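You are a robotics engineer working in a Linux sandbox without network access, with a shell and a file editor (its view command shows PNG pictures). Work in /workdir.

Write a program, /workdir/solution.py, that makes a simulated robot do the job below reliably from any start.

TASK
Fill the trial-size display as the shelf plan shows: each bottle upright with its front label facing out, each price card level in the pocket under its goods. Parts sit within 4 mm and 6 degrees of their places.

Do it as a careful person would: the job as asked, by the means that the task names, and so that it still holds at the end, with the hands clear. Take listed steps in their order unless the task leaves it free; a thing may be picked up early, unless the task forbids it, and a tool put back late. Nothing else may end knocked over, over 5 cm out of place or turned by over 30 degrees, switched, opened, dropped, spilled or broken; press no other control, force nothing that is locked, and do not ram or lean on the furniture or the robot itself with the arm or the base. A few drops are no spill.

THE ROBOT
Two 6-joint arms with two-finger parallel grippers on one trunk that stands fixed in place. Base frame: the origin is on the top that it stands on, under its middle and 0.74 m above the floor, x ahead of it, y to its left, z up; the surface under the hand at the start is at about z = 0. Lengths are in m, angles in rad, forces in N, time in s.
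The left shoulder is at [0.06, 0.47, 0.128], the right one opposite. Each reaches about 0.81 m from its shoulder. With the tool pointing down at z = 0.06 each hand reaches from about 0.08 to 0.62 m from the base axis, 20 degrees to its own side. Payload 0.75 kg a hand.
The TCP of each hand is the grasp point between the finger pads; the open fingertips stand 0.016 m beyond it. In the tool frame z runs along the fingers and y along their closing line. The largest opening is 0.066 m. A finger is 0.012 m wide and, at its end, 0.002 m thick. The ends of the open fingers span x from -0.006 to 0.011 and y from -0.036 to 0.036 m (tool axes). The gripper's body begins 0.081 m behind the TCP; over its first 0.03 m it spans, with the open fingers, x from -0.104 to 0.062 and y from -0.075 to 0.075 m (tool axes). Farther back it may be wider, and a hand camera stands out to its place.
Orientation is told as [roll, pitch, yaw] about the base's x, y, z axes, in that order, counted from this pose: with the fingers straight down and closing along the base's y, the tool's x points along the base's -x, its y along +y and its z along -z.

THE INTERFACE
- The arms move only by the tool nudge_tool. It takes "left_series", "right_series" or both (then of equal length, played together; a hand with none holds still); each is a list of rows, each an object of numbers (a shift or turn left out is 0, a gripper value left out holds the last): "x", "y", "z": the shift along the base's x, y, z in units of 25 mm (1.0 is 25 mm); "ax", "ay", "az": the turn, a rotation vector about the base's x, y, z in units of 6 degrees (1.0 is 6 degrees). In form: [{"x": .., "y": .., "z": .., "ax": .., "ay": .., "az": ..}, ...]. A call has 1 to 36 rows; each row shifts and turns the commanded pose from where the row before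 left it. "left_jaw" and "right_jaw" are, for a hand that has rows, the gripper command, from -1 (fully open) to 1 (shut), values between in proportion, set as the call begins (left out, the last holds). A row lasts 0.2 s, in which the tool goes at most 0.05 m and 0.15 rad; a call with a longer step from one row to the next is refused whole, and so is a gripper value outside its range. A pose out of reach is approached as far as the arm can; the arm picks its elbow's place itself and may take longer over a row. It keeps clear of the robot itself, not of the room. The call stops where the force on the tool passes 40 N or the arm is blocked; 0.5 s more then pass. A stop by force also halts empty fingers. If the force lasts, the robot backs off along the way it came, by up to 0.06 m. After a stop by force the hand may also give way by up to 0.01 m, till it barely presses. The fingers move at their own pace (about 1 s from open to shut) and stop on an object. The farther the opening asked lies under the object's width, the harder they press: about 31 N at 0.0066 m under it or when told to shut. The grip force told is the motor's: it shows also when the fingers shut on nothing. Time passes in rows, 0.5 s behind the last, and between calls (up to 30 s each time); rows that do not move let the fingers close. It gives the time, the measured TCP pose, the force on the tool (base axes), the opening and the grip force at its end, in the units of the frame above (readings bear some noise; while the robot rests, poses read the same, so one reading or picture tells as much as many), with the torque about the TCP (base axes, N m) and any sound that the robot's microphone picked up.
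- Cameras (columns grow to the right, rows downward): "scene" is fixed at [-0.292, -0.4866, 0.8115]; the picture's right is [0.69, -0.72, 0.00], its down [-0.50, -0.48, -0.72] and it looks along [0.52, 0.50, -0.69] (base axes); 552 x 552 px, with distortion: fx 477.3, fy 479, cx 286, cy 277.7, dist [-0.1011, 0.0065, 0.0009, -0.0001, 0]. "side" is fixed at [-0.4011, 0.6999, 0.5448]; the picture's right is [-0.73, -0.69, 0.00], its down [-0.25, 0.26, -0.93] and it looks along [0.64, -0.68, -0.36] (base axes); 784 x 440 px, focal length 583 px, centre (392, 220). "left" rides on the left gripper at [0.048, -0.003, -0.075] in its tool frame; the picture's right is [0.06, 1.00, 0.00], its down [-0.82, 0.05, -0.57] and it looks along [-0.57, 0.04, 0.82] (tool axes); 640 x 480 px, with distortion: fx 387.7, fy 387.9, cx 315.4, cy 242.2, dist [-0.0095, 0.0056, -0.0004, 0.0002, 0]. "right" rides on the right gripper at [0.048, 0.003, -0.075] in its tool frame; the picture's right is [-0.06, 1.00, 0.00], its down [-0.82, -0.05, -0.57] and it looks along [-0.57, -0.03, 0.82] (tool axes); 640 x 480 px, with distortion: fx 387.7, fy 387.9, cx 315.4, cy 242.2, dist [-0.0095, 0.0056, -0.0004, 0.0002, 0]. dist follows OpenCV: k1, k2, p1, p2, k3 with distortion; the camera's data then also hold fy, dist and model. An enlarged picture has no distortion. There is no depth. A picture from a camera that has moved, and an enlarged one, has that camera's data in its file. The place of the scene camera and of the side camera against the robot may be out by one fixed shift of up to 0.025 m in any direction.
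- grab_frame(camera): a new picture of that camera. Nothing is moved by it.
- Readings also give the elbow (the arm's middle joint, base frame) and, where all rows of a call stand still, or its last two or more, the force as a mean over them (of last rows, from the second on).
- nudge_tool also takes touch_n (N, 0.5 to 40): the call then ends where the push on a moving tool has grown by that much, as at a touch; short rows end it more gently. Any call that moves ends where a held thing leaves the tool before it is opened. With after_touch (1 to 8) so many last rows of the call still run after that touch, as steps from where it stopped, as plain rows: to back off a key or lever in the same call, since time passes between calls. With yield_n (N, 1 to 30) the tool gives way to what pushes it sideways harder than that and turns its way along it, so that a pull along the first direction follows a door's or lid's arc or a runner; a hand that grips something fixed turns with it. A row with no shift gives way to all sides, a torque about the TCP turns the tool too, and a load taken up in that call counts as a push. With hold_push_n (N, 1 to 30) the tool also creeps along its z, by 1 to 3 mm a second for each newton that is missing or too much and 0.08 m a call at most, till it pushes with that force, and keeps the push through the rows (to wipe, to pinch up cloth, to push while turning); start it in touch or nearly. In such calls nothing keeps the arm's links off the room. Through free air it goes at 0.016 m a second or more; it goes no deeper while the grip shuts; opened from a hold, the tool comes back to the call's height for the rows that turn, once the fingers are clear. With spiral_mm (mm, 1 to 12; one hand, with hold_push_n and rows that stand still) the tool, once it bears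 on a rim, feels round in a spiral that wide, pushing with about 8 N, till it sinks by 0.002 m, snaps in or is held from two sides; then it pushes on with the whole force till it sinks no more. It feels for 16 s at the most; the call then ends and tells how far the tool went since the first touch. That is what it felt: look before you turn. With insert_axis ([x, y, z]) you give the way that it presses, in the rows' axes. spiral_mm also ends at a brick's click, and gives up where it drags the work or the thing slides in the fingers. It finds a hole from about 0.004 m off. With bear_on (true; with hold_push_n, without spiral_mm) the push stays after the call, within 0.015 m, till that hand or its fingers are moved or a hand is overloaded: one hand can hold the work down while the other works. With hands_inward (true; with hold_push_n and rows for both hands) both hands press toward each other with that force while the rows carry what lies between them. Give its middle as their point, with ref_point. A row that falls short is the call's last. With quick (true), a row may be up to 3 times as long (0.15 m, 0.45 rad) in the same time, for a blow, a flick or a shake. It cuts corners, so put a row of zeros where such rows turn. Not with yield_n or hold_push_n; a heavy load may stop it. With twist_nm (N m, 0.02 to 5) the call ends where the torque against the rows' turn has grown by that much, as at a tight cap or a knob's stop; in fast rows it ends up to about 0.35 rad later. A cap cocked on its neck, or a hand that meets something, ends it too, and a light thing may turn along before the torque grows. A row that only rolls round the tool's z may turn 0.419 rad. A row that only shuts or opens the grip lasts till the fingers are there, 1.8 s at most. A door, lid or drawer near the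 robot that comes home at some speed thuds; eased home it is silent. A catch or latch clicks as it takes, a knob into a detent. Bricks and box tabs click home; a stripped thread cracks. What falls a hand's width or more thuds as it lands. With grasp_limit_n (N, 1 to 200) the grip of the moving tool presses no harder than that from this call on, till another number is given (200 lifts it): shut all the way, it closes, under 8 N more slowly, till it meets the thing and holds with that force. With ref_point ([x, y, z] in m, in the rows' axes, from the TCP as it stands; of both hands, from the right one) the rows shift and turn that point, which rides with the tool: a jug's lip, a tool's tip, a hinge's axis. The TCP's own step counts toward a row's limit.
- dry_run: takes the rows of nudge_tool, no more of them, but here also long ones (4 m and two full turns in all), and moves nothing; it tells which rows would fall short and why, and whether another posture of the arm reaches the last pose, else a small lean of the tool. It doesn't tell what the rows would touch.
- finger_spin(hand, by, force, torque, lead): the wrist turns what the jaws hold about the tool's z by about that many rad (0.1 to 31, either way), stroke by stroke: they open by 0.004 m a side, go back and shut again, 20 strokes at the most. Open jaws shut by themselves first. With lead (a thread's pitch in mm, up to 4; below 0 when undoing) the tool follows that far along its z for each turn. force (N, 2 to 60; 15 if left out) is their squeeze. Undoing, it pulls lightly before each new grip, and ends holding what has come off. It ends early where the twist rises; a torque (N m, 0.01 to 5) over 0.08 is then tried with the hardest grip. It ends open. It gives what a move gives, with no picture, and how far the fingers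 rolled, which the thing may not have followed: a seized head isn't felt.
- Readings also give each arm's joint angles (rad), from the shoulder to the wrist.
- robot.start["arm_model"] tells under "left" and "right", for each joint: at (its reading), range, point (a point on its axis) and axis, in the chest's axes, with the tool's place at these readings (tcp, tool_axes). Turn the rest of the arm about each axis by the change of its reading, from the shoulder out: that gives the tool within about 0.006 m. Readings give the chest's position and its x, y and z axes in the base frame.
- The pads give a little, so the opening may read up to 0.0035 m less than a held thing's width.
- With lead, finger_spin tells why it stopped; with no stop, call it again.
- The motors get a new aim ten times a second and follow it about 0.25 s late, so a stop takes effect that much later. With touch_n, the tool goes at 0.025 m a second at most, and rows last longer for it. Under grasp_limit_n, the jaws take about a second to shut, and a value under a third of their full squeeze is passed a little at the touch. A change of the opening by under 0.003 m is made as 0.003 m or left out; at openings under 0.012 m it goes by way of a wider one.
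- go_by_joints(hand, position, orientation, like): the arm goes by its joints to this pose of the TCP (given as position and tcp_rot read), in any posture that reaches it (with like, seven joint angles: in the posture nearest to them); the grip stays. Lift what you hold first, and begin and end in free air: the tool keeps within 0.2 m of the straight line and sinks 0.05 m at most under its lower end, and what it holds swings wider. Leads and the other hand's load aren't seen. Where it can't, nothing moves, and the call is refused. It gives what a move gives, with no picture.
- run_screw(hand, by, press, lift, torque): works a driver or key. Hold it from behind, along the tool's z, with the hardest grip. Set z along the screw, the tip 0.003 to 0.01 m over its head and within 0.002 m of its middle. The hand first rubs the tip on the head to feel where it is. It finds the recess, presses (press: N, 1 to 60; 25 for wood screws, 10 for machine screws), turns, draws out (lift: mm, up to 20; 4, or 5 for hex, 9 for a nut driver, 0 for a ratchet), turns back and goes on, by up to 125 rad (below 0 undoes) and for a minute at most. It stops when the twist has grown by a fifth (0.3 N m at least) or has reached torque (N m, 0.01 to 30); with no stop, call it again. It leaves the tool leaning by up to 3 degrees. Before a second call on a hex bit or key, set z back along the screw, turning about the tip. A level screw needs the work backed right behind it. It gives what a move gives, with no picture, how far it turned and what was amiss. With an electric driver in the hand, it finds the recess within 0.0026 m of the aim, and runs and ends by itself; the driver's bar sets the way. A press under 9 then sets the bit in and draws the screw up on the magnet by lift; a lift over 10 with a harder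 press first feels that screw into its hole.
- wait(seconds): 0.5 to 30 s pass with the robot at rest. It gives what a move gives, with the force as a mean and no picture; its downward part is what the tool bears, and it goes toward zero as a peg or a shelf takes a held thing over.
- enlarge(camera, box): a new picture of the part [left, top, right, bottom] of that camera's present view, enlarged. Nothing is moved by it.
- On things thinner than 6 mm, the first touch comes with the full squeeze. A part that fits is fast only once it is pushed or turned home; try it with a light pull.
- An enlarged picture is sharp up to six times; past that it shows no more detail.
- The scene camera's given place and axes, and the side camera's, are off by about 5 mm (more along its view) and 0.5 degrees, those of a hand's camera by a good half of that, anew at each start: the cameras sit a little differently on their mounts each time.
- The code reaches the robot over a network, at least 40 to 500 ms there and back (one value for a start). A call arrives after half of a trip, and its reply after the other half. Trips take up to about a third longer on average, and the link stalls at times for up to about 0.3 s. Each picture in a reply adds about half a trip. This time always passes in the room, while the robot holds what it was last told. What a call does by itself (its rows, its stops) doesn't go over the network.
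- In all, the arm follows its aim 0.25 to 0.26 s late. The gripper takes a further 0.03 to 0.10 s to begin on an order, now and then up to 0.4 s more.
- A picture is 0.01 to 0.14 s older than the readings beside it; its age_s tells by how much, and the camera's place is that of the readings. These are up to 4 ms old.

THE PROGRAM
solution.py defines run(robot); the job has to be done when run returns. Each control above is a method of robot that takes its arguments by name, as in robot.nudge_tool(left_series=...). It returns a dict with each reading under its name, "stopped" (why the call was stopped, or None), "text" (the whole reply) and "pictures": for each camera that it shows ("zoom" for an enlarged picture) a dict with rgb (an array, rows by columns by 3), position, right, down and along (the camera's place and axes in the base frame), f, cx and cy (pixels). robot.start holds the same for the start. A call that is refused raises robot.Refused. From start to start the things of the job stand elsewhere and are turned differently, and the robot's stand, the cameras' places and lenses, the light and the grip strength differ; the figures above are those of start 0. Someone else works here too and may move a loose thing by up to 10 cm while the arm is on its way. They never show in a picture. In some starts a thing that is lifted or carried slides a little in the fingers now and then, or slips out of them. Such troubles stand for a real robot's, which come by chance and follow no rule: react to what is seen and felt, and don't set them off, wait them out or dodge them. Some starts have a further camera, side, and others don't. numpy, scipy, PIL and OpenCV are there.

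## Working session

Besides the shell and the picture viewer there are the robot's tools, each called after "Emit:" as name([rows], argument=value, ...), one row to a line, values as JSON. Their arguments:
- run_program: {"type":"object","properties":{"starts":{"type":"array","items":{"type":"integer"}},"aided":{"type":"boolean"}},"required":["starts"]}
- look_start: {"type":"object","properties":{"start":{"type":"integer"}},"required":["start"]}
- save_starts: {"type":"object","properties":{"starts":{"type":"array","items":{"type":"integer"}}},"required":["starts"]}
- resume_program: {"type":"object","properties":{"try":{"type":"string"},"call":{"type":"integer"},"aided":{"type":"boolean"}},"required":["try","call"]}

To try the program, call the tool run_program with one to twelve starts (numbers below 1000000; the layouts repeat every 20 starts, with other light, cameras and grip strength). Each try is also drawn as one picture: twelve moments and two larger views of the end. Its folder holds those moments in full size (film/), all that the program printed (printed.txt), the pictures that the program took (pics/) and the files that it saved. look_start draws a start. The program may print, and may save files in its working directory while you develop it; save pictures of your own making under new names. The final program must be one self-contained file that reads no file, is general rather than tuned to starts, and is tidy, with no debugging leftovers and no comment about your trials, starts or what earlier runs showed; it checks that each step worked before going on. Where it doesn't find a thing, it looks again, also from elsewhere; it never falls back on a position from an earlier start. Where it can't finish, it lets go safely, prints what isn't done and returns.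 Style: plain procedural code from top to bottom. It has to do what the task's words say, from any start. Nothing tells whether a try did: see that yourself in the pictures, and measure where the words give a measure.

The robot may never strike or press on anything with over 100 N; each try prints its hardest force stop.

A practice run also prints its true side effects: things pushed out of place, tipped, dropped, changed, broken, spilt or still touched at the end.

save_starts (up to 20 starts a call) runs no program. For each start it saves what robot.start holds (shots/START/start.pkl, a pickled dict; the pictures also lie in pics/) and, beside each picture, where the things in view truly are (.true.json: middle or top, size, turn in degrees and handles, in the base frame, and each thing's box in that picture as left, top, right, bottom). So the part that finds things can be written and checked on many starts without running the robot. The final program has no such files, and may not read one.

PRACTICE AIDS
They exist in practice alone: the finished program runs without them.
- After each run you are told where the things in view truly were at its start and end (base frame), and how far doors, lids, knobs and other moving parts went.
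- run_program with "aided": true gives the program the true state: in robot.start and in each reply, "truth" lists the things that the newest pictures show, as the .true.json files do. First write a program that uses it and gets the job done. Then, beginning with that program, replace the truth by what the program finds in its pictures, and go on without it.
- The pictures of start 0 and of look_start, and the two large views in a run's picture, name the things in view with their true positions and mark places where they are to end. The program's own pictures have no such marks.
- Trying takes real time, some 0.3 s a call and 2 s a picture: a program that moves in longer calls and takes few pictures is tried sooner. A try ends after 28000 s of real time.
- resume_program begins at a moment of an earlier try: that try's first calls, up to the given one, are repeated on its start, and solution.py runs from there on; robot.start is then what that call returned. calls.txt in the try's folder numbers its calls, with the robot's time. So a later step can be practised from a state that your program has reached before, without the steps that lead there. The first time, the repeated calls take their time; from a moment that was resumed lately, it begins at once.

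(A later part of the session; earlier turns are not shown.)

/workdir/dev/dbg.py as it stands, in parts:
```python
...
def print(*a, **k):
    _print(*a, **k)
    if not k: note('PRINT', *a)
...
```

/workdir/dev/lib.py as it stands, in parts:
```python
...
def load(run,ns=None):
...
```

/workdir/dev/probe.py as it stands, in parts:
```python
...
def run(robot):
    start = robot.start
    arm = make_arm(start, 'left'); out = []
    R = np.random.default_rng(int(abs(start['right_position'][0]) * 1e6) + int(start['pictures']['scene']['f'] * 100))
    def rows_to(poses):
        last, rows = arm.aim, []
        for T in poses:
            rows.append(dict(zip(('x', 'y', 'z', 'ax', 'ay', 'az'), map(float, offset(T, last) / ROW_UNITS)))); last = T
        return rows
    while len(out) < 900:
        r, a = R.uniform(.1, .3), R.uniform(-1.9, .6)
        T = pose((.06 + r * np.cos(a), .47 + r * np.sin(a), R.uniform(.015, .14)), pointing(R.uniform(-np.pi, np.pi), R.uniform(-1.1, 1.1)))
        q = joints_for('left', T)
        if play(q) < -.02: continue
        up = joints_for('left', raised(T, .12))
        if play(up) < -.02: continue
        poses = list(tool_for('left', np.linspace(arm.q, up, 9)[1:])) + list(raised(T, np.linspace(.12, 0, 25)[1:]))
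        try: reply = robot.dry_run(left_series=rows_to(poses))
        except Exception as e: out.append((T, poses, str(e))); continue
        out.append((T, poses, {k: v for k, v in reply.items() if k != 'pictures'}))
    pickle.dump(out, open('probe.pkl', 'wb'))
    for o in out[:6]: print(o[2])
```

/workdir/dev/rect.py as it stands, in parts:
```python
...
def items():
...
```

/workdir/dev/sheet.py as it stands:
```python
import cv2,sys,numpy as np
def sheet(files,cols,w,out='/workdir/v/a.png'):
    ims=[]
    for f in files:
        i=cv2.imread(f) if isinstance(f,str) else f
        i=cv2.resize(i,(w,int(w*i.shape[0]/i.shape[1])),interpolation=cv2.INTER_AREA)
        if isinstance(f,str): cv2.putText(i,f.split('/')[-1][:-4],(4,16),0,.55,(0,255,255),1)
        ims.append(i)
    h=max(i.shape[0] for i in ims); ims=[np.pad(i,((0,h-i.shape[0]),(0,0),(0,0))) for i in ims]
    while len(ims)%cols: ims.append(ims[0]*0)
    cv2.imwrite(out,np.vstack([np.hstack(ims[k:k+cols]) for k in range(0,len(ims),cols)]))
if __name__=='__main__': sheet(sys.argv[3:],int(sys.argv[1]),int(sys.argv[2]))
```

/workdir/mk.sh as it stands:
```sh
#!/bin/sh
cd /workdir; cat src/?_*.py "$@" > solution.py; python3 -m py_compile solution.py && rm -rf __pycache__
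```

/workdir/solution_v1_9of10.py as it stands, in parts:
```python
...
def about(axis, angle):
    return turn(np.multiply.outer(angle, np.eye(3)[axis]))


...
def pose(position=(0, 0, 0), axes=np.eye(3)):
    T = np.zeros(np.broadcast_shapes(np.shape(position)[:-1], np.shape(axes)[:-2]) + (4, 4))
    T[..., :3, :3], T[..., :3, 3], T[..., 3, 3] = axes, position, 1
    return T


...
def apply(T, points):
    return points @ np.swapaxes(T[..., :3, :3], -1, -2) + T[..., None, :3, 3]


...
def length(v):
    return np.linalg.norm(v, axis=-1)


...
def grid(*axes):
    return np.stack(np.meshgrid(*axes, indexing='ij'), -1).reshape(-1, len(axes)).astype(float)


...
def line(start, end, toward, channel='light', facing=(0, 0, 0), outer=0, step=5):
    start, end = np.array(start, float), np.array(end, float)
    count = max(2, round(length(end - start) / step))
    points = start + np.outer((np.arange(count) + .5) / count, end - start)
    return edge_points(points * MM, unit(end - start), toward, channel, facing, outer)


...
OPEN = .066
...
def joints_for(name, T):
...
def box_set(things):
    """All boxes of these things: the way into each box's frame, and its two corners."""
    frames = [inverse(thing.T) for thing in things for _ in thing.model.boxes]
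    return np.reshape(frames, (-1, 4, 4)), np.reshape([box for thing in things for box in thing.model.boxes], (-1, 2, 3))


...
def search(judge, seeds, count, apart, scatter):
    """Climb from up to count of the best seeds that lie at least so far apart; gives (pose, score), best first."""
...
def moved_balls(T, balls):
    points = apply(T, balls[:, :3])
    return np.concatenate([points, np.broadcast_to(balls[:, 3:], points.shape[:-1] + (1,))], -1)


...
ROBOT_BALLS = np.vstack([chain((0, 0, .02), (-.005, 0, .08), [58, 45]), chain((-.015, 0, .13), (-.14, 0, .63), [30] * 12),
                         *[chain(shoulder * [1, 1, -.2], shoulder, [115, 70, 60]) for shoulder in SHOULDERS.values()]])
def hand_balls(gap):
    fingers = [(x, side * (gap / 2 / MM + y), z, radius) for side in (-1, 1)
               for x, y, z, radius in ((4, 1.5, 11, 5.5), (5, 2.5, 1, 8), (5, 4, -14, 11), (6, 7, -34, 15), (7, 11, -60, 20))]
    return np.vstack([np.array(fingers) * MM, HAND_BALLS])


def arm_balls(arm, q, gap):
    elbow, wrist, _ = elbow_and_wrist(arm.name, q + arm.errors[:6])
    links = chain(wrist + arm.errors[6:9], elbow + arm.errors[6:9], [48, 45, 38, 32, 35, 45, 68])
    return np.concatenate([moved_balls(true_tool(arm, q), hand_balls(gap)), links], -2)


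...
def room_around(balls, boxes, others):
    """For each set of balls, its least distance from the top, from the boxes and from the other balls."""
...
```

```bash
cd /workdir; cp solution_v1_9of10.py solution.py; cd dev; cat > p2.py <<'E'
from lib import *
import re,collections
np.set_printoptions(precision=3)
O=pickle.load(open('../runs/030_start11/probe.pkl','rb'))+pickle.load(open('../runs/030_start17/probe.pkl','rb'))
C=collections.Counter()
for T,poses,r in O:
    t=r if isinstance(r,str) else r['text']
    C[re.sub(r'[-\d.]+','#',t)[:260]]+=1
for k,v in C.most_common(12): print(v,repr(k))
for T,poses,r in O[:40]:
    if 'body' in r['text']: print({k:v for k,v in r.items() if k!='truth'}); break
E
python3 p2.py
```

```text
1402 'every row is in reach'
32 "left hand would fall short: row #, # (row #: the arm would meet the robot's body; short by # m and # rad; no clear posture reaches the last pose from here; it does with the tool turned by [#, #, #] rad about the base axes)"
27 "left hand would fall short: row #, #, # (row #: the arm would meet the robot's body; short by # m and # rad; no clear posture reaches the last pose from here; it does with the tool turned by [#, #, #] rad about the base axes)"
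23 "left hand would fall short: row # (row #: the arm would meet the robot's body; short by # m and # rad; no clear posture reaches the last pose from here; it does with the tool turned by [#, #, #] rad about the base axes)"
23 "left hand would fall short: row #, #, #, #, #, #, #, #, #, # (row #: the arm would meet the robot's body; short by # m and # rad; no clear posture reaches the last pose from here)"
15 "left hand would fall short: row #, #, #, #, #, #, #, #, #, #, #, #, #, #, # (row #: the arm would meet the robot's body; short by # m and # rad; no clear posture reaches the last pose from here)"
15 "left hand would fall short: row #, #, #, # (row #: the arm would meet the robot's body; short by # m and # rad; no clear posture reaches the last pose from here)"
15 "left hand would fall short: row #, #, #, #, # (row #: the arm would meet the robot's body; short by # m and # rad; no clear posture reaches the last pose from here; it does with the tool turned by [#, #, #] rad about the base axes)"
14 "left hand would fall short: row #, #, #, #, #, #, #, #, # (row #: the arm would meet the robot's body; short by # m and # rad; no clear posture reaches the last pose from here)"
14 "left hand would fall short: row #, #, #, #, #, #, #, #, #, #, #, #, # (row #: the arm would meet the robot's body; short by # m and # rad; no clear posture reaches the last pose from here)"
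13 "left hand would fall short: row #, #, #, #, #, #, # (row #: the arm would meet the robot's body; short by # m and # rad; no clear posture reaches the last pose from here; it does with the tool turned by [#, #, #] rad about the base axes)"
13 "left hand would fall short: row #, #, #, # (row #: the arm would meet the robot's body; short by # m and # rad; no clear posture reaches the last pose from here; it does with the tool turned by [#, #, #] rad about the base axes)"
{'stopped': None, 'text': "left hand would fall short: row 32 (row 32: the arm would meet the robot's body; short by 0.005 m and 0.0 rad; no clear posture reaches the last pose from here; it does with the tool turned by [-0.209, 0.105, -0.105] rad about the base axes)", 'left hand would fall short': "row 32 (row 32: the arm would meet the robot's body; short by 0.005 m and 0.0 rad; no clear posture reaches the last pose from here; it does with the tool turned by [-0.209, 0.105, -0.105] rad about the base axes)"}
```

```bash
cd /workdir/dev; cat > p2.py <<'E'
from lib import *
import re,collections
np.set_printoptions(precision=3)
O=pickle.load(open('../runs/030_start11/probe.pkl','rb'))+pickle.load(open('../runs/030_start17/probe.pkl','rb'))
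B=[];OK=[];why=collections.Counter()
for T,poses,r in O:
    t=r['text']
    m=re.search(r'\(row (\d+): ([^;]*); short by ([\d.]+) m',t)
    if not m: OK+=[poses[-1]]; continue
    why[m[2]]+=1
    k=int(m[1])-1
    if 'body' in m[2] and k>9: B.append((poses[k],poses[k-1],float(m[3])))
print(why,len(B))
B0=np.array([b[0] for b in B]); B1=np.array([b[1] for b in B]); OK=np.array(OK)
pickle.dump((B0,B1,OK),open('probe_sets.pkl','wb'))
arm=Record(name='left',side=1,errors=np.zeros(15),fix=pose())
def room(T):
    return room_around(arm_balls(arm,joints_for('left',T),OPEN)[:,:],box_set([]),ROBOT_BALLS)
def room2(T):
    b=arm_balls(arm,joints_for('left',T),OPEN)
    d=length(b[:,:,None,:3]-ROBOT_BALLS[:,:3])-b[:,:,None,3]-ROBOT_BALLS[:,3]
    return d.min((1,2)),d.min(2).argmin(1)
r,i=room2(B0); print('my room at the boundary, mm',np.percentile(r*1e3,[0,10,50,75,90,100]),collections.Counter(i))
r2,_=room2(OK); print('ok',np.percentile(r2*1e3,[0,1,10,50]))
for k in np.argsort(-r)[:25]:
    T=B0[k]; print((T[:3,3]-[.06,.47,0])*1e3,'z',T[:3,2],'q',joints_for('left',T),round(r[k]*1e3),i[k],B[k][2])
print(ROBOT_BALLS[-6:])
E
python3 p2.py
```

```text
Counter({"the arm would meet the robot's body": 398}) 386
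my room at the boundary, mm [-37.832  -8.421  13.223  26.319  34.891  45.949] Counter({np.int64(22): 51, np.int64(4): 43, np.int64(0): 42, np.int64(15): 36, np.int64(5): 34, np.int64(9): 28, np.int64(21): 27, np.int64(16): 27, np.int64(10): 24, np.int64(24): 21, np.int64(8): 18, np.int64(3): 17, np.int64(26): 5, np.int64(7): 4, np.int64(6): 4, np.int64(2): 4, np.int64(1): 1})
ok [-17.385  -4.174  23.261  77.592]
[ -49.255 -206.74    61.283] z [ 0.635 -0.612 -0.472] q [-2.695  0.022  2.676  1.043  1.272  0.435] 46 10 0.008
[  84.307 -185.839   20.615] z [-0.325 -0.422 -0.847] q [-0.597 -0.178  2.699 -0.798  0.836 -0.899] 45 15 0.003
[128.873  12.204  97.178] z [-0.367 -0.124 -0.922] q [ 0.181 -0.381  2.465 -0.056  1.452 -0.127] 44 5 0.004
[112.421  52.311  93.282] z [-0.606 -0.289 -0.741] q [ 0.441 -0.109  2.371 -0.003  1.616 -0.004] 43 5 0.005
[225.055 -53.853 116.885] z [ 0.573 -0.654 -0.494] q [ 0.608 -0.471  2.803 -1.245  1.148 -0.91 ] 43 22 0.006
[  61.464 -227.497   75.648] z [ 0.493 -0.456 -0.741] q [-1.837 -0.475  2.768  1.04   0.763  1.295] 42 22 0.003
[142.473  60.527  90.721] z [-0.426  0.527 -0.736] q [-0.194 -0.181  2.464  0.451  1.483  0.509] 42 0 0.004
[  -8.948 -139.28   100.271] z [ 0.156  0.103 -0.982] q [-1.817 -0.572  2.54   0.131  1.315 -2.441] 42 5 0.005
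[   4.362 -195.267   25.535] z [ 0.408 -0.156 -0.9  ] q [-2.011 -0.241  2.677  0.621  0.846 -2.096] 40 8 0.003
[153.751  19.195  90.941] z [ 0.043 -0.742 -0.669] q [ 0.857 -0.175  2.518 -0.547  1.486  2.616] 40 0 0.004
[142.494  29.975  94.719] z [-0.158 -0.393 -0.906] q [ 0.557 -0.37   2.478 -0.256  1.4    2.602] 40 0 0.007
[109.326 -90.252  88.669] z [-0.234  0.71  -0.664] q [-0.979  0.006  2.322  0.203  1.637  0.198] 40 0 0.005
[130.718  48.131  94.231] z [-0.678  0.222 -0.701] q [ 0.014 -0.066  2.353  0.234  1.62   0.248] 40 0 0.005
[157.758  41.37   85.775] z [ 0.294 -0.745 -0.599] q [ 1.091 -0.134  2.567 -0.654  1.458  2.625] 40 10 0.006
[ -14.562 -131.249   96.363] z [ 0.437  0.607 -0.663] q [-1.954 -0.034  2.339  0.18   1.667  0.178] 40 0 0.008
[143.507  36.286  94.009] z [-0.081 -0.469 -0.879] q [ 0.684 -0.353  2.488 -0.323  1.404 -0.597] 39 5 0.007
[142.314 -38.696  92.584] z [-0.144  0.543 -0.827] q [-0.711 -0.255  2.45   0.325  1.463  0.48 ] 38 0 0.005
[  26.01  -112.706   93.665] z [-0.248  0.813 -0.527] q [-1.303  0.083  2.325 -0.024  1.749 -0.019] 38 5 0.004
[135.103 -55.045  95.661] z [-0.022  0.359 -0.933] q [-0.738 -0.447  2.511  0.26   1.354  0.679] 38 0 0.007
[117.572 -99.411  84.569] z [-0.142 -0.041 -0.989] q [-0.558 -0.514  2.556 -0.118  1.2   -0.793] 38 5 0.005
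[156.344  88.142  73.945] z [ 0.532 -0.529 -0.66 ] q [ 1.319 -0.18   2.614 -0.734  1.314 -0.619] 38 21 0.005
[257.512  38.966 105.687] z [ 0.795 -0.036 -0.605] q [ 0.439 -0.651  2.85  -1.369  0.388 -1.48 ] 38 22 0.005
[   4.613 -126.653  100.288] z [ 0.069  0.14  -0.988] q [-1.631 -0.616  2.561  0.063  1.341  0.383] 38 3 0.007
[ -42.361 -211.184  126.113] z [ 0.343 -0.774 -0.533] q [-2.671 -0.59   2.796  1.127  1.211  1.033] 38 22 0.005
[163.865 -43.703  61.835] z [ 0.171  0.62  -0.765] q [-0.913 -0.175  2.564  0.569  1.272  0.609] 38 0 0.004
[[ 0.06   0.47  -0.026  0.115]
 [ 0.06   0.47   0.051  0.07 ]
 [ 0.06   0.47   0.128  0.06 ]
 [ 0.06  -0.47  -0.026  0.115]
 [ 0.06  -0.47   0.051  0.07 ]
 [ 0.06  -0.47   0.128  0.06 ]]
```

```bash
cd /workdir/dev; cat > p3.py <<'E'
from lib import *
from scipy.optimize import least_squares
np.set_printoptions(precision=1)
B0,B1,OK=pickle.load(open('probe_sets.pkl','rb'))
S=np.array([.06,.47,0])
pts={'tcp':(0,0,0),'body':(0,0,-.1),'rear':(-.08,0,-.108),'wrist':(0,0,-.2)}
ims=[]
for n,p in pts.items():
    im=np.full((500,600,3),255,np.uint8)
    for Ts,c in ((OK,(0,160,0)),(B0,(0,0,255))):
        P=apply(Ts,np.array([p]))[:,0]-S
        for r,z in zip(np.hypot(P[:,0],P[:,1]),P[:,2]): cv2.circle(im,(int(r*1600),int(490-z*1400)),2,c,-1)
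    for k in range(8): cv2.line(im,(int(k*80),480),(int(k*80),500),(0,0,0)); cv2.line(im,(0,490-k*70),(15,490-k*70),(0,0,0))
    cv2.putText(im,n,(20,20),0,.7,(0,0,0)); ims.append(im)
cv2.imwrite('../v/a.png',cv2.vconcat([cv2.hconcat(ims[:2]),cv2.hconcat(ims[2:])]))
E
python3 p3.py
```

```text
(no output)
```

View /workdir/v/a.png

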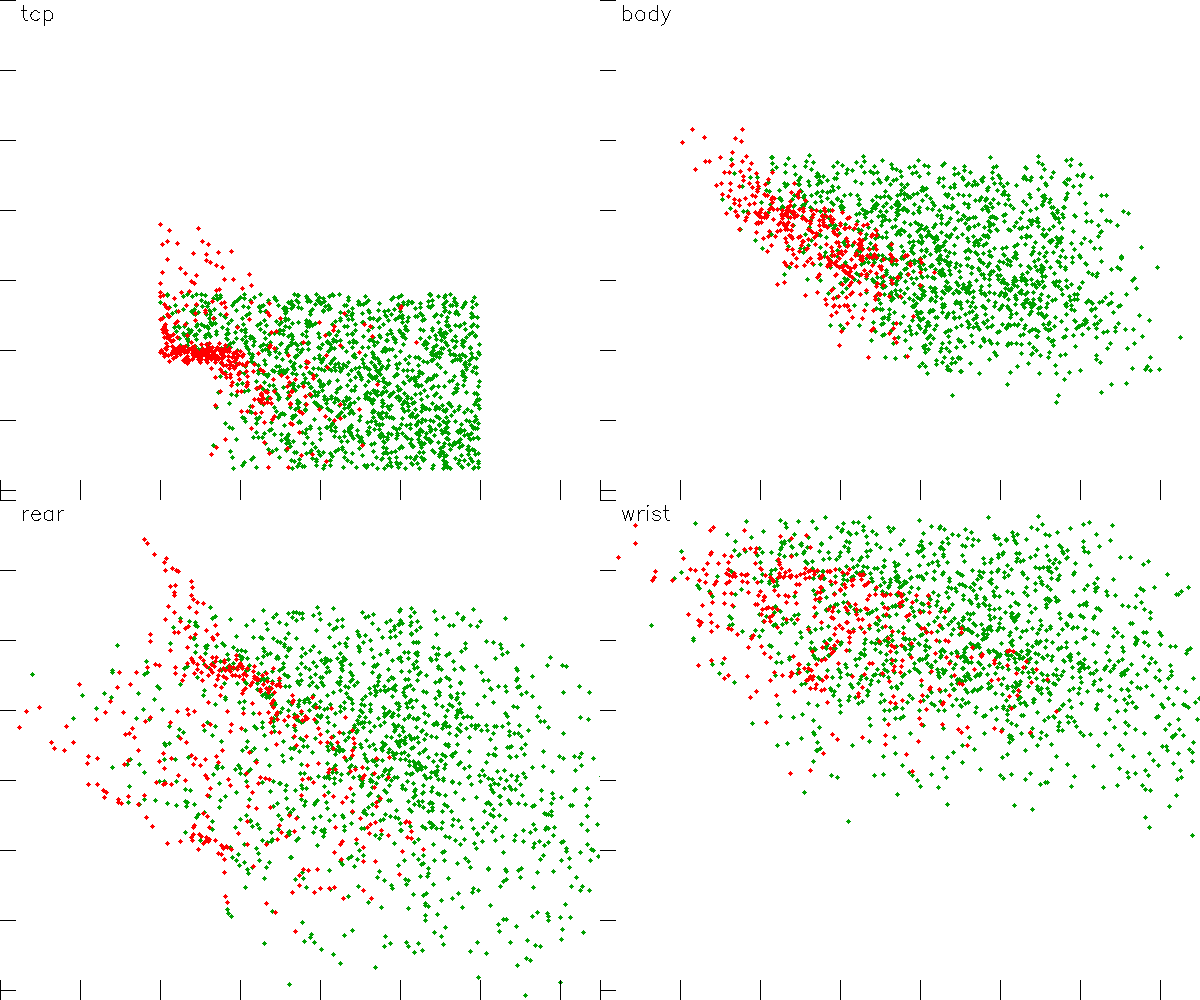

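```bash
cd /workdir/dev; cat > p4.py <<'E'
from lib import *
from scipy.optimize import least_squares
import collections
np.set_printoptions(precision=1)
B0,B1,OK=pickle.load(open('probe_sets.pkl','rb'))
S=np.array([.06,.47,0])
arm=Record(name='left',side=1,errors=np.zeros(15),fix=pose())
def balls(T):
    b=moved_balls(T,hand_balls(OPEN)); b[...,:3]-=S; return b*1e3
bb,bo,b1=balls(B0),balls(OK),balls(B1)
def parts(p,b):
    lo=np.array([-p[0],-p[1],-100]); hi=np.array([p[2],p[1],p[3]])
    P=b[...,:3]; o=np.maximum(lo-P,P-hi); d=length(np.maximum(o,0))+np.minimum(o.max(-1),0)
    o=np.stack([np.hypot(P[...,0],P[...,1])-p[5],P[...,2]-p[6]],-1); e=length(np.maximum(o,0))+np.minimum(o.max(-1),0)
    return np.stack([d-p[4],e-p[4]],-1)-b[...,3:]
def dist(p,b): return parts(p,b).min((1,2))
def res(p): return np.r_[dist(p,bb)+2,np.minimum(dist(p,bo),0)]
f=least_squares(res,[100,100,100,70,15,60,150],loss='soft_l1',f_scale=3); p=f.x
print(p,np.percentile(dist(p,bb),[0,5,25,50,75,95,100]),np.percentile(dist(p,bo),[0,1,5]))
d=dist(p,bb); P=parts(p,bb)
for k in range(22):
    m=P.min(2).argmin(1)==k
    if m.sum(): print(k,m.sum(),(hand_balls(OPEN)[k]*1e3),np.percentile(d[m],[0,50,100]))
for k in np.argsort(-d)[:14]:
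    T=B0[k]; print((T[:3,3]-S)*1e3,'z',T[:3,2]*10,'q',joints_for('left',T)*10,round(d[k]),P[k].min(1).argmin(),P[k].min(0).argmin())
E
python3 p4.py
```

```text
[ 266.2  245.9  249.9  231.2 -146.9  195.6  308.4] [-31.7 -14.5  -4.8  -1.1   2.6  11.4  24.5] [-23.9  -8.3   0.8]
0 83 [  4.  -34.5  11.    5.5] [-12.5  -0.9  15.2]
1 4 [  5.  -35.5   1.    8. ] [-5.4  1.3  4.5]
2 12 [  5. -37. -14.  11.] [-12.1   4.4  13.4]
3 20 [  6. -40. -34.  15.] [-14.6   2.4  18.5]
4 27 [  7. -44. -60.  20.] [-14.    0.7   9.2]
5 66 [ 4.  34.5 11.   5.5] [-11.9  -1.1  16.2]
6 10 [ 5.  35.5  1.   8. ] [-8.   0.9 15.7]
7 8 [  5.  37. -14.  11.] [-3.7  2.1 20.2]
8 15 [  6.  40. -34.  15.] [-12.4   3.2  17.3]
9 18 [  7.  44. -60.  20.] [-6.3  3.3 13.8]
10 3 [ -4. -58. -97.  20.] [-1.7 -0.6  4.9]
15 11 [ -4.  58. -97.  20.] [-9.6 -1.1  3.9]
16 9 [ 19. -58. -97.  20.] [-19.2  -7.1   4.4]
20 1 [ 19.   34.8 -97.   20. ] [-3.2 -3.2 -3.2]
21 8 [ 19.  58. -97.  20.] [-26.6  -6.2   5.8]
[111.  -55.6 186.8] z [ 2.2 -8.6 -4.6] q [10.4 -6.7 26.6 -7.4 19.8 -7.7] 25 23 1
[ 62.9 -85.2 185.3] z [ 6.3 -2.7 -7.2] q [-26.9 -10.4  26.2   6.2  20.4 -21.3] 20 7 1
[106.  -73.2 163.9] z [ 7.7  2.8 -5.8] q [-19.2  -6.6  26.5   7.   18.2   8. ] 18 3 1
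[100.9  27.6 164.8] z [ 4.9  2.5 -8.3] q [-14.7 -12.9  26.5   5.9  19.5 -17.6] 17 8 1
[ 97. -31. 175.] z [ 1.6 -6.6 -7.4] q [10.  -8.1 25.7 -5.4 18.9 -8.5] 16 7 1
[ 92.7  47.6 113.6] z [-0.7 -6.8 -7.3] q [10.4 -3.1 24.9 -2.8 16.6 -3.5] 16 5 1
[ 83.3 -56.4 189.6] z [ 6.7  3.1 -6.8] q [-19.7  -7.7  25.4   5.7  19.8 -23.5] 16 6 1
[ 58.2 -84.5 116.6] z [-4.3 -0.6 -9. ] q [-4.7 -5.8 25.5 -2.5 15.6 26. ] 15 0 0
[125.6  17.3 177.4] z [ 5.3  5.6 -6.4] q [-13.6  -9.   26.6   7.3  18.9 -21.3] 15 24 1
[ 93.8 -47.3 129.9] z [ 1.8  7.6 -6.3] q [-12.9  -3.1  25.1   4.   17.5 -27.2] 15 6 1
[ 91.6 -45.4 112.7] z [-7.6 -3.6 -5.4] q [ 1.1 -0.9 24.4 -2.8 17.5 -2.4] 15 5 1
[ 75.  -68.4 114.5] z [-5.7 -1.2 -8.1] q [-2.3 -4.1 25.1 -2.5 16.2 -3.7] 15 5 1
[143.6 -60.3 154.1] z [ 8.   2.2 -5.6] q [-17.2  -7.9  27.6   8.6  16.7  10.1] 15 22 1
[135.3 -33.3 159.3] z [ 6.9  2.4 -6.8] q [-16.   -9.8  27.1   7.6  17.1 -19.4] 14 9 1
```

```bash
cd /workdir/dev; cat > p4.py <<'E'
from lib import *
from scipy.optimize import least_squares
import collections
np.set_printoptions(precision=1)
B0,B1,OK=pickle.load(open('probe_sets.pkl','rb'))
S=np.array([.06,.47,0])
def local(T):
    T=T.copy(); T[:,:3,3]=(T[:,:3,3]-S)*1e3; return T
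U=grid(*[np.linspace(0,1,4)]*3); U=U[((U==0)|(U==1)).sum(1)>1]
def hand(p):
    f=np.array([-p[0],33,-72])+U*[p[0]+p[1],p[2],72+p[3]]
    b=np.array([-p[4],-p[6],-81-p[7]])+U*[p[4]+p[5],2*p[6],p[7]]
    r=np.array([-p[8],-p[9],-81-p[10]])+U*[p[8],2*p[9],p[10]]
    return np.vstack([f,f*[1,-1,1],b,r])
def sd(o): return length(np.maximum(o,0))+np.minimum(o.max(-1),0)
def parts(p,T,q):
    P=apply(T,hand(p[8:]))
    d=sd(np.maximum(np.array([-p[0],-p[1],-100])-P,P-np.array([p[2],p[1],p[3]])))
    Q=P@about(2,q[:,0])
    e=sd(np.maximum(np.array([-p[4],-p[5],0])-Q,Q-np.array([p[4],p[5],p[6]])))
    return np.stack([d,e],-1)-p[7]
bb,bo=(local(B0),joints_for('left',B0)),(local(OK),joints_for('left',OK))
def dist(p,b): return parts(p,*b).min((1,2))
p0=np.array([100,100,100,75,45,45,160,5, 15,30,30,17, 25,40,75,40, 104,30,60.])
def res(p): return np.r_[dist(p,bb)+2,np.minimum(dist(p,bo),0),(p-p0)/8]
f=least_squares(res,p0,loss='soft_l1',f_scale=2); p=f.x
print(p,np.percentile(dist(p,bb),[0,5,25,50,75,95,100]),np.percentile(dist(p,bo),[0,1,5]))
d=dist(p,bb); P=parts(p,*bb); g=P.min(2).argmin(1)//len(U); o=P.min(1).argmin(1)
for a in range(4):
  for b in range(2):
    m=(g==a)&(o==b)
    if m.sum(): print(a,b,m.sum(),np.percentile(d[m],[0,10,50,90,100]))
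im=np.full((700,700,3),255,np.uint8)
for Ts,c in ((OK,(0,160,0)),(B0,(0,0,255))):
    for T in Ts:
        if T[2,3]<.085 and T[2,2]<-.85: cv2.circle(im,(int(350+(T[0,3]-.06)*1200),int(250-(T[1,3]-.47)*1200)),3,c,-1)
cv2.circle(im,(350,250),120,(0,0,0)); cv2.imwrite('../v/a.png',im)
E
python3 p4.py
```

```text
[140.2 115.9 118.4 107.4  57.   66.3 186.4 -13.5   1.3   5.7  17.9   4.6  35.9  43.9  47.1   4.8  78.8  29.3  85. ] [-22.7 -10.9  -4.6  -1.6   2.6  14.7  22.3] [-13.   -5.6   1.9]
0 0 103 [-11.5  -7.8  -2.    4.5  16.1]
0 1 27 [-9.9 -7.3 -0.8 16.6 19.7]
1 0 118 [-17.5  -6.8  -1.5   6.7  18.8]
1 1 20 [-12.5 -11.5  -1.4  10.9  15.2]
2 0 18 [-6.1 -5.5  0.8 14.3 21.3]
2 1 36 [-21.3  -6.9  -1.6  13.9  22.3]
3 0 33 [-22.7 -14.3   0.9  13.5  19.2]
3 1 31 [-20.1 -17.3  -2.8  13.3  17.5]
```

```bash
cd /workdir/dev; cat > p5.py <<'E'
from lib import *
from scipy.optimize import least_squares
np.set_printoptions(precision=1)
B0,B1,OK=pickle.load(open('probe_sets.pkl','rb'))
S=np.array([.06,.47,0])
def local(T):
    T=T.copy(); T[:,:3,3]=(T[:,:3,3]-S)*1e3; return T
bb,bo=local(B0),local(OK)
def sd(o): return length(np.maximum(o,0))+np.minimum(o.max(-1),0)
def parts(p,T):
    H=p[8:].reshape(-1,4); H=np.vstack([H,H*[1,-1,1,1]])
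    P=apply(T,H[:,:3]); r=np.hypot(P[...,0],P[...,1])
    d=np.stack([np.hypot(r-p[0],P[...,2]-p[1])-p[2], np.hypot(r,P[...,2]-p[3])-p[4], np.hypot(r,np.maximum(P[...,2]-p[5],0))-p[6]],-1)
    return d-H[:,3:]
def dist(p,b): return parts(p,b).min((1,2))
best=None
for k in range(14):
    p0=np.r_[[70,20,40,60,70,180,45,0],[5,25,0,15, 5,30,-45,25, 10,45,-100,30, -70,0,-108,35, 0,0,-170,35]]+np.random.default_rng(k).normal(0,10,28)
    f=least_squares(lambda p:np.r_[dist(p,bb)+2,np.minimum(dist(p,bo),0),(p-p0)/30],p0,loss='soft_l1',f_scale=2,max_nfev=60)
    if best is None or f.cost<best.cost: best=f
    print(round(f.cost),end=' ')
p=best.x
print(p[:8],'\n',p[8:].reshape(-1,4),np.percentile(dist(p,bb),[0,5,25,50,75,95,100]),np.percentile(dist(p,bo),[0,1,5]))
m=(abs(bb[:,2,3]-98)<10)&(np.hypot(bb[:,0,3],bb[:,1,3])<150)&(np.hypot(bb[:,0,3],bb[:,1,3])>108)
T=bb[m]; A=np.c_[np.ones(m.sum()),T[:,2,0],abs(T[:,2,1]),T[:,2,2],np.hypot(T[:,0,3],T[:,1,3])-130]
c=np.linalg.lstsq(A,T[:,2,3],rcond=None)[0]; print(m.sum(),c,(T[:,2,3]-A@c).std())
im=np.full((700,700,3),255,np.uint8)
for Ts,c in ((OK,(0,160,0)),(B0,(0,0,255))):
    for T in Ts:
        if T[2,3]<.09: cv2.circle(im,(int(350+(T[0,3]-.06)*1200),int(250-(T[1,3]-.47)*1200)),3,c,-1)
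cv2.circle(im,(350,250),120,(0,0,0)); cv2.imwrite('../v/a.png',im)
E
python3 p5.py
```

```text
2136 2028 3522 3612 2041 3502 3539 2040 2054 3519 3650 2056 2056 3660 [100.   64.4  18.4  47.4  83.4 183.1  31.3   5.8] 
 [[   3.    32.4    2.8   15.6]
 [  -2.4   26.3  -75.3   48.6]
 [   0.4   59.2 -123.1   27.6]
 [-116.   -23.8 -105.7   -3.1]
 [ -20.1  -35.3 -174.1   28.6]] [-20.  -10.9  -4.2  -1.7   0.7   7.1  38. ] [-13.   -1.9   4.6]
153 [90.1 -3.1  0.  -8.2 -0.1] 2.9138128618811194
```

View /workdir/v/a.png

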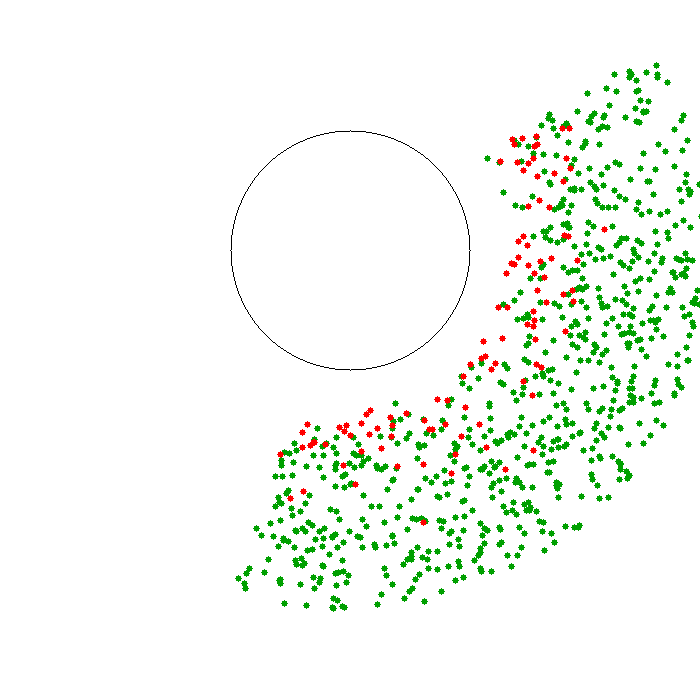

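```bash
cd /workdir; sed -i "s/^    while len(out) < 900:/    robot.nudge_tool(left_series=[{}] * 8, left_jaw=1.0)\n    while len(out) < 1500:/; s/    for o in out\[:6\]: print(o\[2\])//; s/if k != 'pictures'/if k == 'text'/; s/R.uniform(.1, .3), R.uniform(-1.9, .6)/R.uniform(.11, .24), R.uniform(-1.9, .6)/; s/R.uniform(.015, .14)/R.uniform(.015, .03)/" dev/probe.py; ./mk.sh dev/probe.py; cd dev; cat > p6.py <<'E'
from lib import *
from scipy.optimize import least_squares
import re
np.set_printoptions(precision=1)
def sets(files):
    B=[];OK=[]
    for f in files:
      for T,poses,r in pickle.load(open(f,'rb')):
        m=re.search(r'\(row (\d+): ([^;]*); short by ([\d.]+) m',r['text'])
        if not m: OK.append(poses[-1])
        elif 'body' in m[2] and int(m[1])>10: B.append(poses[int(m[1])-1])
    return np.array(B),np.array(OK)
S=np.array([.06,.47,0])
def prep(T,gap):
    b=moved_balls(T,hand_balls(gap)); b[...,:3]-=S; b*=1e3; return np.hypot(b[...,0],b[...,1]),b[...,2],b[...,3]
def dist(p,b):
    r,z,R=b; R=R+np.r_[[0]*10,[p[4]]*12,p[5],p[5],p[6],p[4]]
    return (np.minimum(*[np.hypot(np.maximum(r-a,0),np.maximum(z-h,0)) for a,h in (p[:2],p[2:4])])-R-10).min(1)
if __name__=='__main__':
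    B,OK=sets(glob.glob('../runs/030_*/probe.pkl')); bb,bo=prep(B,OPEN),prep(OK,OPEN)
    for w in (0,1):
        f=least_squares(lambda p:np.r_[dist(p,bb)+2,np.minimum(dist(p,bo),0),p[4:]*(100 if w else .01)],[100,70,60,170,0,0,0],loss='soft_l1',f_scale=2); p=f.x
        print(round(f.cost),p,np.percentile(dist(p,bb),[0,5,25,50,75,95,100]),np.percentile(dist(p,bo),[0,1,5]))
E
python3 p6.py
```

```text
3192 [109.8  75.6  43.2 163.1  -8.8  -8.4 -12.1] [-27.6 -12.4  -4.5  -1.9   1.6  11.8  41.3] [-9.4 -3.3  3.8]
3685 [107.9  75.1  39.9 157.8  -0.   -0.   -0. ] [-30.6 -14.2  -4.7  -1.6   2.1  14.3  35.4] [-15.6  -4.9   3.1]
```

Emit:
run_program(starts=[11], aided=true)

```text
start 11: the program ran to its end; ended at 116 s after 1501 calls; force stops 0; side effects: none; picture: runs/031_start11/film.png
truly, at the start (base frame, m): trial floor cleaner bottle middle [0.202, -0.206, 0.073], turned 10.0 degrees; trial floor cleaner bottle middle [0.373, 0.388, 0.073], turned 95.0 degrees; trial floor cleaner price card middle [0.202, 0.034, 0.031], turned -90.0 degrees; trial disinfectant bottle middle [0.252, 0.302, 0.066], turned 174.0 degrees; trial disinfectant bottle middle [0.485, -0.206, 0.066], turned 176.0 degrees; trial disinfectant price card middle [0.202, 0.218, 0.031], turned -90.0 degrees; trial toilet cleaner bottle middle [0.373, -0.21, 0.075], turned -104.0 degrees; trial toilet cleaner bottle middle [0.308, 0.388, 0.075], turned -74.0 degrees; trial toilet cleaner price card middle [0.202, -0.058, 0.031], turned -90.0 degrees; trial bathroom cleaner bottle middle [0.294, -0.218, 0.073], turned 85.0 degrees; trial bathroom cleaner bottle middle [0.499, 0.389, 0.073], turned -121.0 degrees; trial bathroom cleaner price card middle [0.202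, 0.126, 0.031], turned -90.0 degrees; lavender tester bottle middle [0.3, -0.355, 0.046], turned -78.0 degrees; lime tester bottle middle [0.38, -0.355, 0.046], turned -110.0 degrees; sandal tester bottle middle [0.22, -0.355, 0.046], turned -82.0 degrees; shelf plan middle [0.565, 0.08, 0.133], turned -90.0 degrees
truly, at the end (base frame, m): trial floor cleaner bottle middle [0.202, -0.206, 0.073], turned 10.0 degrees; trial floor cleaner bottle middle [0.373, 0.388, 0.073], turned 95.0 degrees; trial floor cleaner price card middle [0.202, 0.034, 0.031], turned -90.0 degrees; trial disinfectant bottle middle [0.252, 0.302, 0.066], turned 174.0 degrees; trial disinfectant bottle middle [0.485, -0.206, 0.066], turned 176.0 degrees; trial disinfectant price card middle [0.202, 0.218, 0.031], turned -90.0 degrees; trial toilet cleaner bottle middle [0.373, -0.21, 0.075], turned -104.0 degrees; trial toilet cleaner bottle middle [0.308, 0.388, 0.075], turned -74.0 degrees; trial toilet cleaner price card middle [0.202, -0.058, 0.031], turned -90.0 degrees; trial bathroom cleaner bottle middle [0.294, -0.218, 0.073], turned 85.0 degrees; trial bathroom cleaner bottle middle [0.499, 0.389, 0.073], turned -121.0 degrees; trial bathroom cleaner price card middle [0.202, 0.126, 0.031], turned -90.0 degrees; lavender tester bottle middle [0.3, -0.355, 0.046], turned -78.0 degrees; lime tester bottle middle [0.38, -0.355, 0.046], turned -110.0 degrees; sandal tester bottle middle [0.22, -0.355, 0.046], turned -82.0 degrees; shelf plan middle [0.565, 0.08, 0.133], turned -90.0 degrees
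```

```bash
cd /workdir; cp solution_v1_9of10.py solution.py; cd dev; cat > p7.py <<'E'
from p6 import *
B,OK=sets(glob.glob('../runs/031_*/probe.pkl')); print(len(B),len(OK))
p=np.array([110,76,43,163,-9,-8,-12.])
for gap in (0,.03,OPEN):
    bb,bo=prep(B,gap),prep(OK,gap)
    print(gap,np.percentile(dist(p,bb),[0,5,25,50,75,95,100]),np.percentile(dist(p,bo),[0,1,5]))
B2,OK2=sets(glob.glob('../runs/030_*/probe.pkl'))
bb=[np.vstack(x) for x in zip(prep(B,0),prep(B2,OPEN))]; bo=[np.vstack(x) for x in zip(prep(OK,0),prep(OK2,OPEN))]
for w in (0,1):
    f=least_squares(lambda p:np.r_[dist(p,bb)+2,np.minimum(dist(p,bo),0),p[4:]*(100 if w else .01)],[100,70,60,170,0,0,0],loss='soft_l1',f_scale=2); p=f.x
    print(round(f.cost),p,np.percentile(dist(p,bb),[0,5,25,50,75,95,100]),np.percentile(dist(p,bo),[0,1,5]))
    low=np.r_[B[:,2,3],B2[:,2,3]]<.05; print(low.sum(),np.percentile(dist(p,bb)[low],[0,5,25,50,75,95,100]))
E
python3 p7.py; cd ..; sed -n 1,228p src/b_models.py | grep -n -A45 "^def bottle_model" | cut -c1-190; grep -n -B1 -A14 "^def make_hold\|^def hold_" src/b_models.py
```

```text
538 948
0 [-22.4 -11.1  -5.5  -2.2   2.5   9.9  27.9] [-12.3  -4.4   1.8]
0.03 [-25.  -18.8 -12.1  -6.2  -1.5   7.2  27.9] [-20.7 -13.5  -5.8]
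0.066 [-30.  -25.  -18.  -11.7  -4.6   2.   27.9] [-30.  -24.6 -17.2]
6980 [109.2  75.4  39.9 160.   -3.8  -7.8  -7.7] [-25.  -10.7  -5.   -1.9   1.9  10.8  40.1] [-16.5  -3.6   2.7]
215 [-19.1  -9.4  -4.6   0.3   4.4   9.6  13.3]
7908 [107.8  73.8  37.2 157.8  -0.   -0.   -0. ] [-30.2 -13.1  -5.6  -1.5   2.   10.4  36.2] [-18.2  -6.3   1.6]
215 [-21.4 -14.1  -6.1  -1.3   3.4   8.7  11.9]
81:def bottle_model(spec):
82-    sections = np.array(spec.sections, float)
83-    closed = np.vstack([sections[0] * [1, .01, .01, 1, 1], sections, sections[-1] * [1, .01, .01, 1, 1]])
84-    rings = np.vstack([np.linspace(a, b, int(length((b - a)[:3]) / 5) + 1, endpoint=False)
85-                       for a, b in zip(closed, closed[1:])] + [closed[-1]])
86-    angles = np.arange(48) * 2 * np.pi / 48
87-    mesh = skin(*rings.T[:, :, None], angles)
88-    middles = (mesh[1:] + mesh[:-1]) / 2
89-    normals = np.cross(np.diff(mesh, axis=0), np.roll(middles, -1, 1) - np.roll(middles, 1, 1))
90-    areas, normals = length(normals).ravel(), unit(normals)
91-
92-    def surface(z, angle):
93-        return skin(z, *section_at(sections, z), angle)
94-
95-    edges = []
96-    on_label = np.zeros(middles.shape[:2], bool)
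97-    for middle, (half, foot, top) in zip((0, np.pi), spec.labels):
98-        half *= DEG
99-        on_label |= (np.cos(angles - middle) > np.cos(half)) & (middles[..., 2] > foot) & (middles[..., 2] < top)
100-        across, upward = np.linspace(-.85, .85, 12) * half + middle, np.arange(foot + 3, top - 2, 3.)
101-        for z, angle, rise, swing in ((foot, across, -1, 0), (top, across, 1, 0),
102-                                      (upward, middle - half, 0, -1), (upward, middle + half, 0, 1)):
103-            z, angle = np.broadcast_arrays(z, angle)
104-            points = surface(z, angle)
105-            round_, up = unit(surface(z, angle + .01) - points), unit(surface(z + .1, angle) - points)
106-            edges.append(edge_points(points * MM, round_ if rise else up, rise * up + swing * round_, spec.colour,
107-                                     np.cross(up, round_)))
108-    if spec.labels[0][1] < spec.band[1]:
109-        points = surface(spec.band[1], np.linspace(-45, 45, 12) * DEG)
110-        edges.append(edge_points(points * MM, unit(np.gradient(points, axis=0)), UP, 'light', (-1, 0, 0)))
111-    foot, top = spec.band
112-    bands = [surface(*grid(heights, np.linspace(-43, 43, 9) * DEG + side).T) * MM
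113-             for side in (0, np.pi) for heights in (np.linspace(foot + 2, top - 2, 4), np.linspace(top + 3, top + 22, 4))]
114-    on_cap = middles[..., 2] > spec.collar
115-    chosen = np.searchsorted(np.cumsum(areas) / areas.sum(), np.arange(110) * .618034 % 1)
116-    depth, width, height = sections[:, 1].max(), sections[:, 2].max(), sections[-1, 0]
117-    radius, _, side, _ = section_at(sections, spec.collar + 3)
118-    cap, all_round, waist = (0, side, spec.collar + 10.5), np.arange(0, 360, 15), 2 * section_at(sections, 78)[1]
119-    holds_lying = [hold_at(cap, all_round, 90, 2 * radius, 35, (4, 0, 10))]
120-    if waist < 58:
121-        holds_lying.append(hold_at((0, 0, 78), all_round if width == depth else [0, 180], 75, waist, 66, (4, 0, 4)))
122-    return Record(
123-        sections=sections * [MM, MM, MM, MM, 1], mesh=mesh * MM, middles=middles * MM, normals=normals,
124-        collar=spec.collar * MM, colour=spec.colour, crisp=spec.crisp, bands=np.reshape(bands, (2, 2, -1, 3)), edges=np.vstack(edges),
125-        spots=np.vstack([spots(middles.reshape(-1, 3)[[k]], normals.reshape(-1, 3)[k],
126-                               spec.cap if on_cap.flat[k] else 'pale' if on_label.flat[k] else spec.colour) for k in chosen]),
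63-
64:def hold_at(point, azimuths, steepest, thickness, opening, pads=(4, 0, 7)):
65-    """A way to hold a thing: the tool poses that put this spot of the pads on this point, with the fingers closing level."""
66-    azimuth, pitch = grid(azimuths, np.arange(-steepest, steepest + 1, 7.5)).T * DEG
67-    pads = np.array(pads) * MM
68-    return Record(grasps=pose(np.array(point) * MM, pointing(azimuth, pitch)) @ pose(-pads), pads=pads,
69-                  thickness=thickness * MM, opening=opening * MM)
70-
71-
72-def section_at(sections, z):
73-    return [np.interp(z, sections[:, 0], column) for column in sections.T[1:]]
74-
75-
76-def skin(z, depth, width, shift, squareness, angle):
77-    radius = (abs(np.cos(angle) / depth) ** squareness + abs(np.sin(angle) / width) ** squareness) ** (-1 / squareness)
78-    return np.stack(np.broadcast_arrays(-radius * np.cos(angle), shift + radius * np.sin(angle), z), -1)
```

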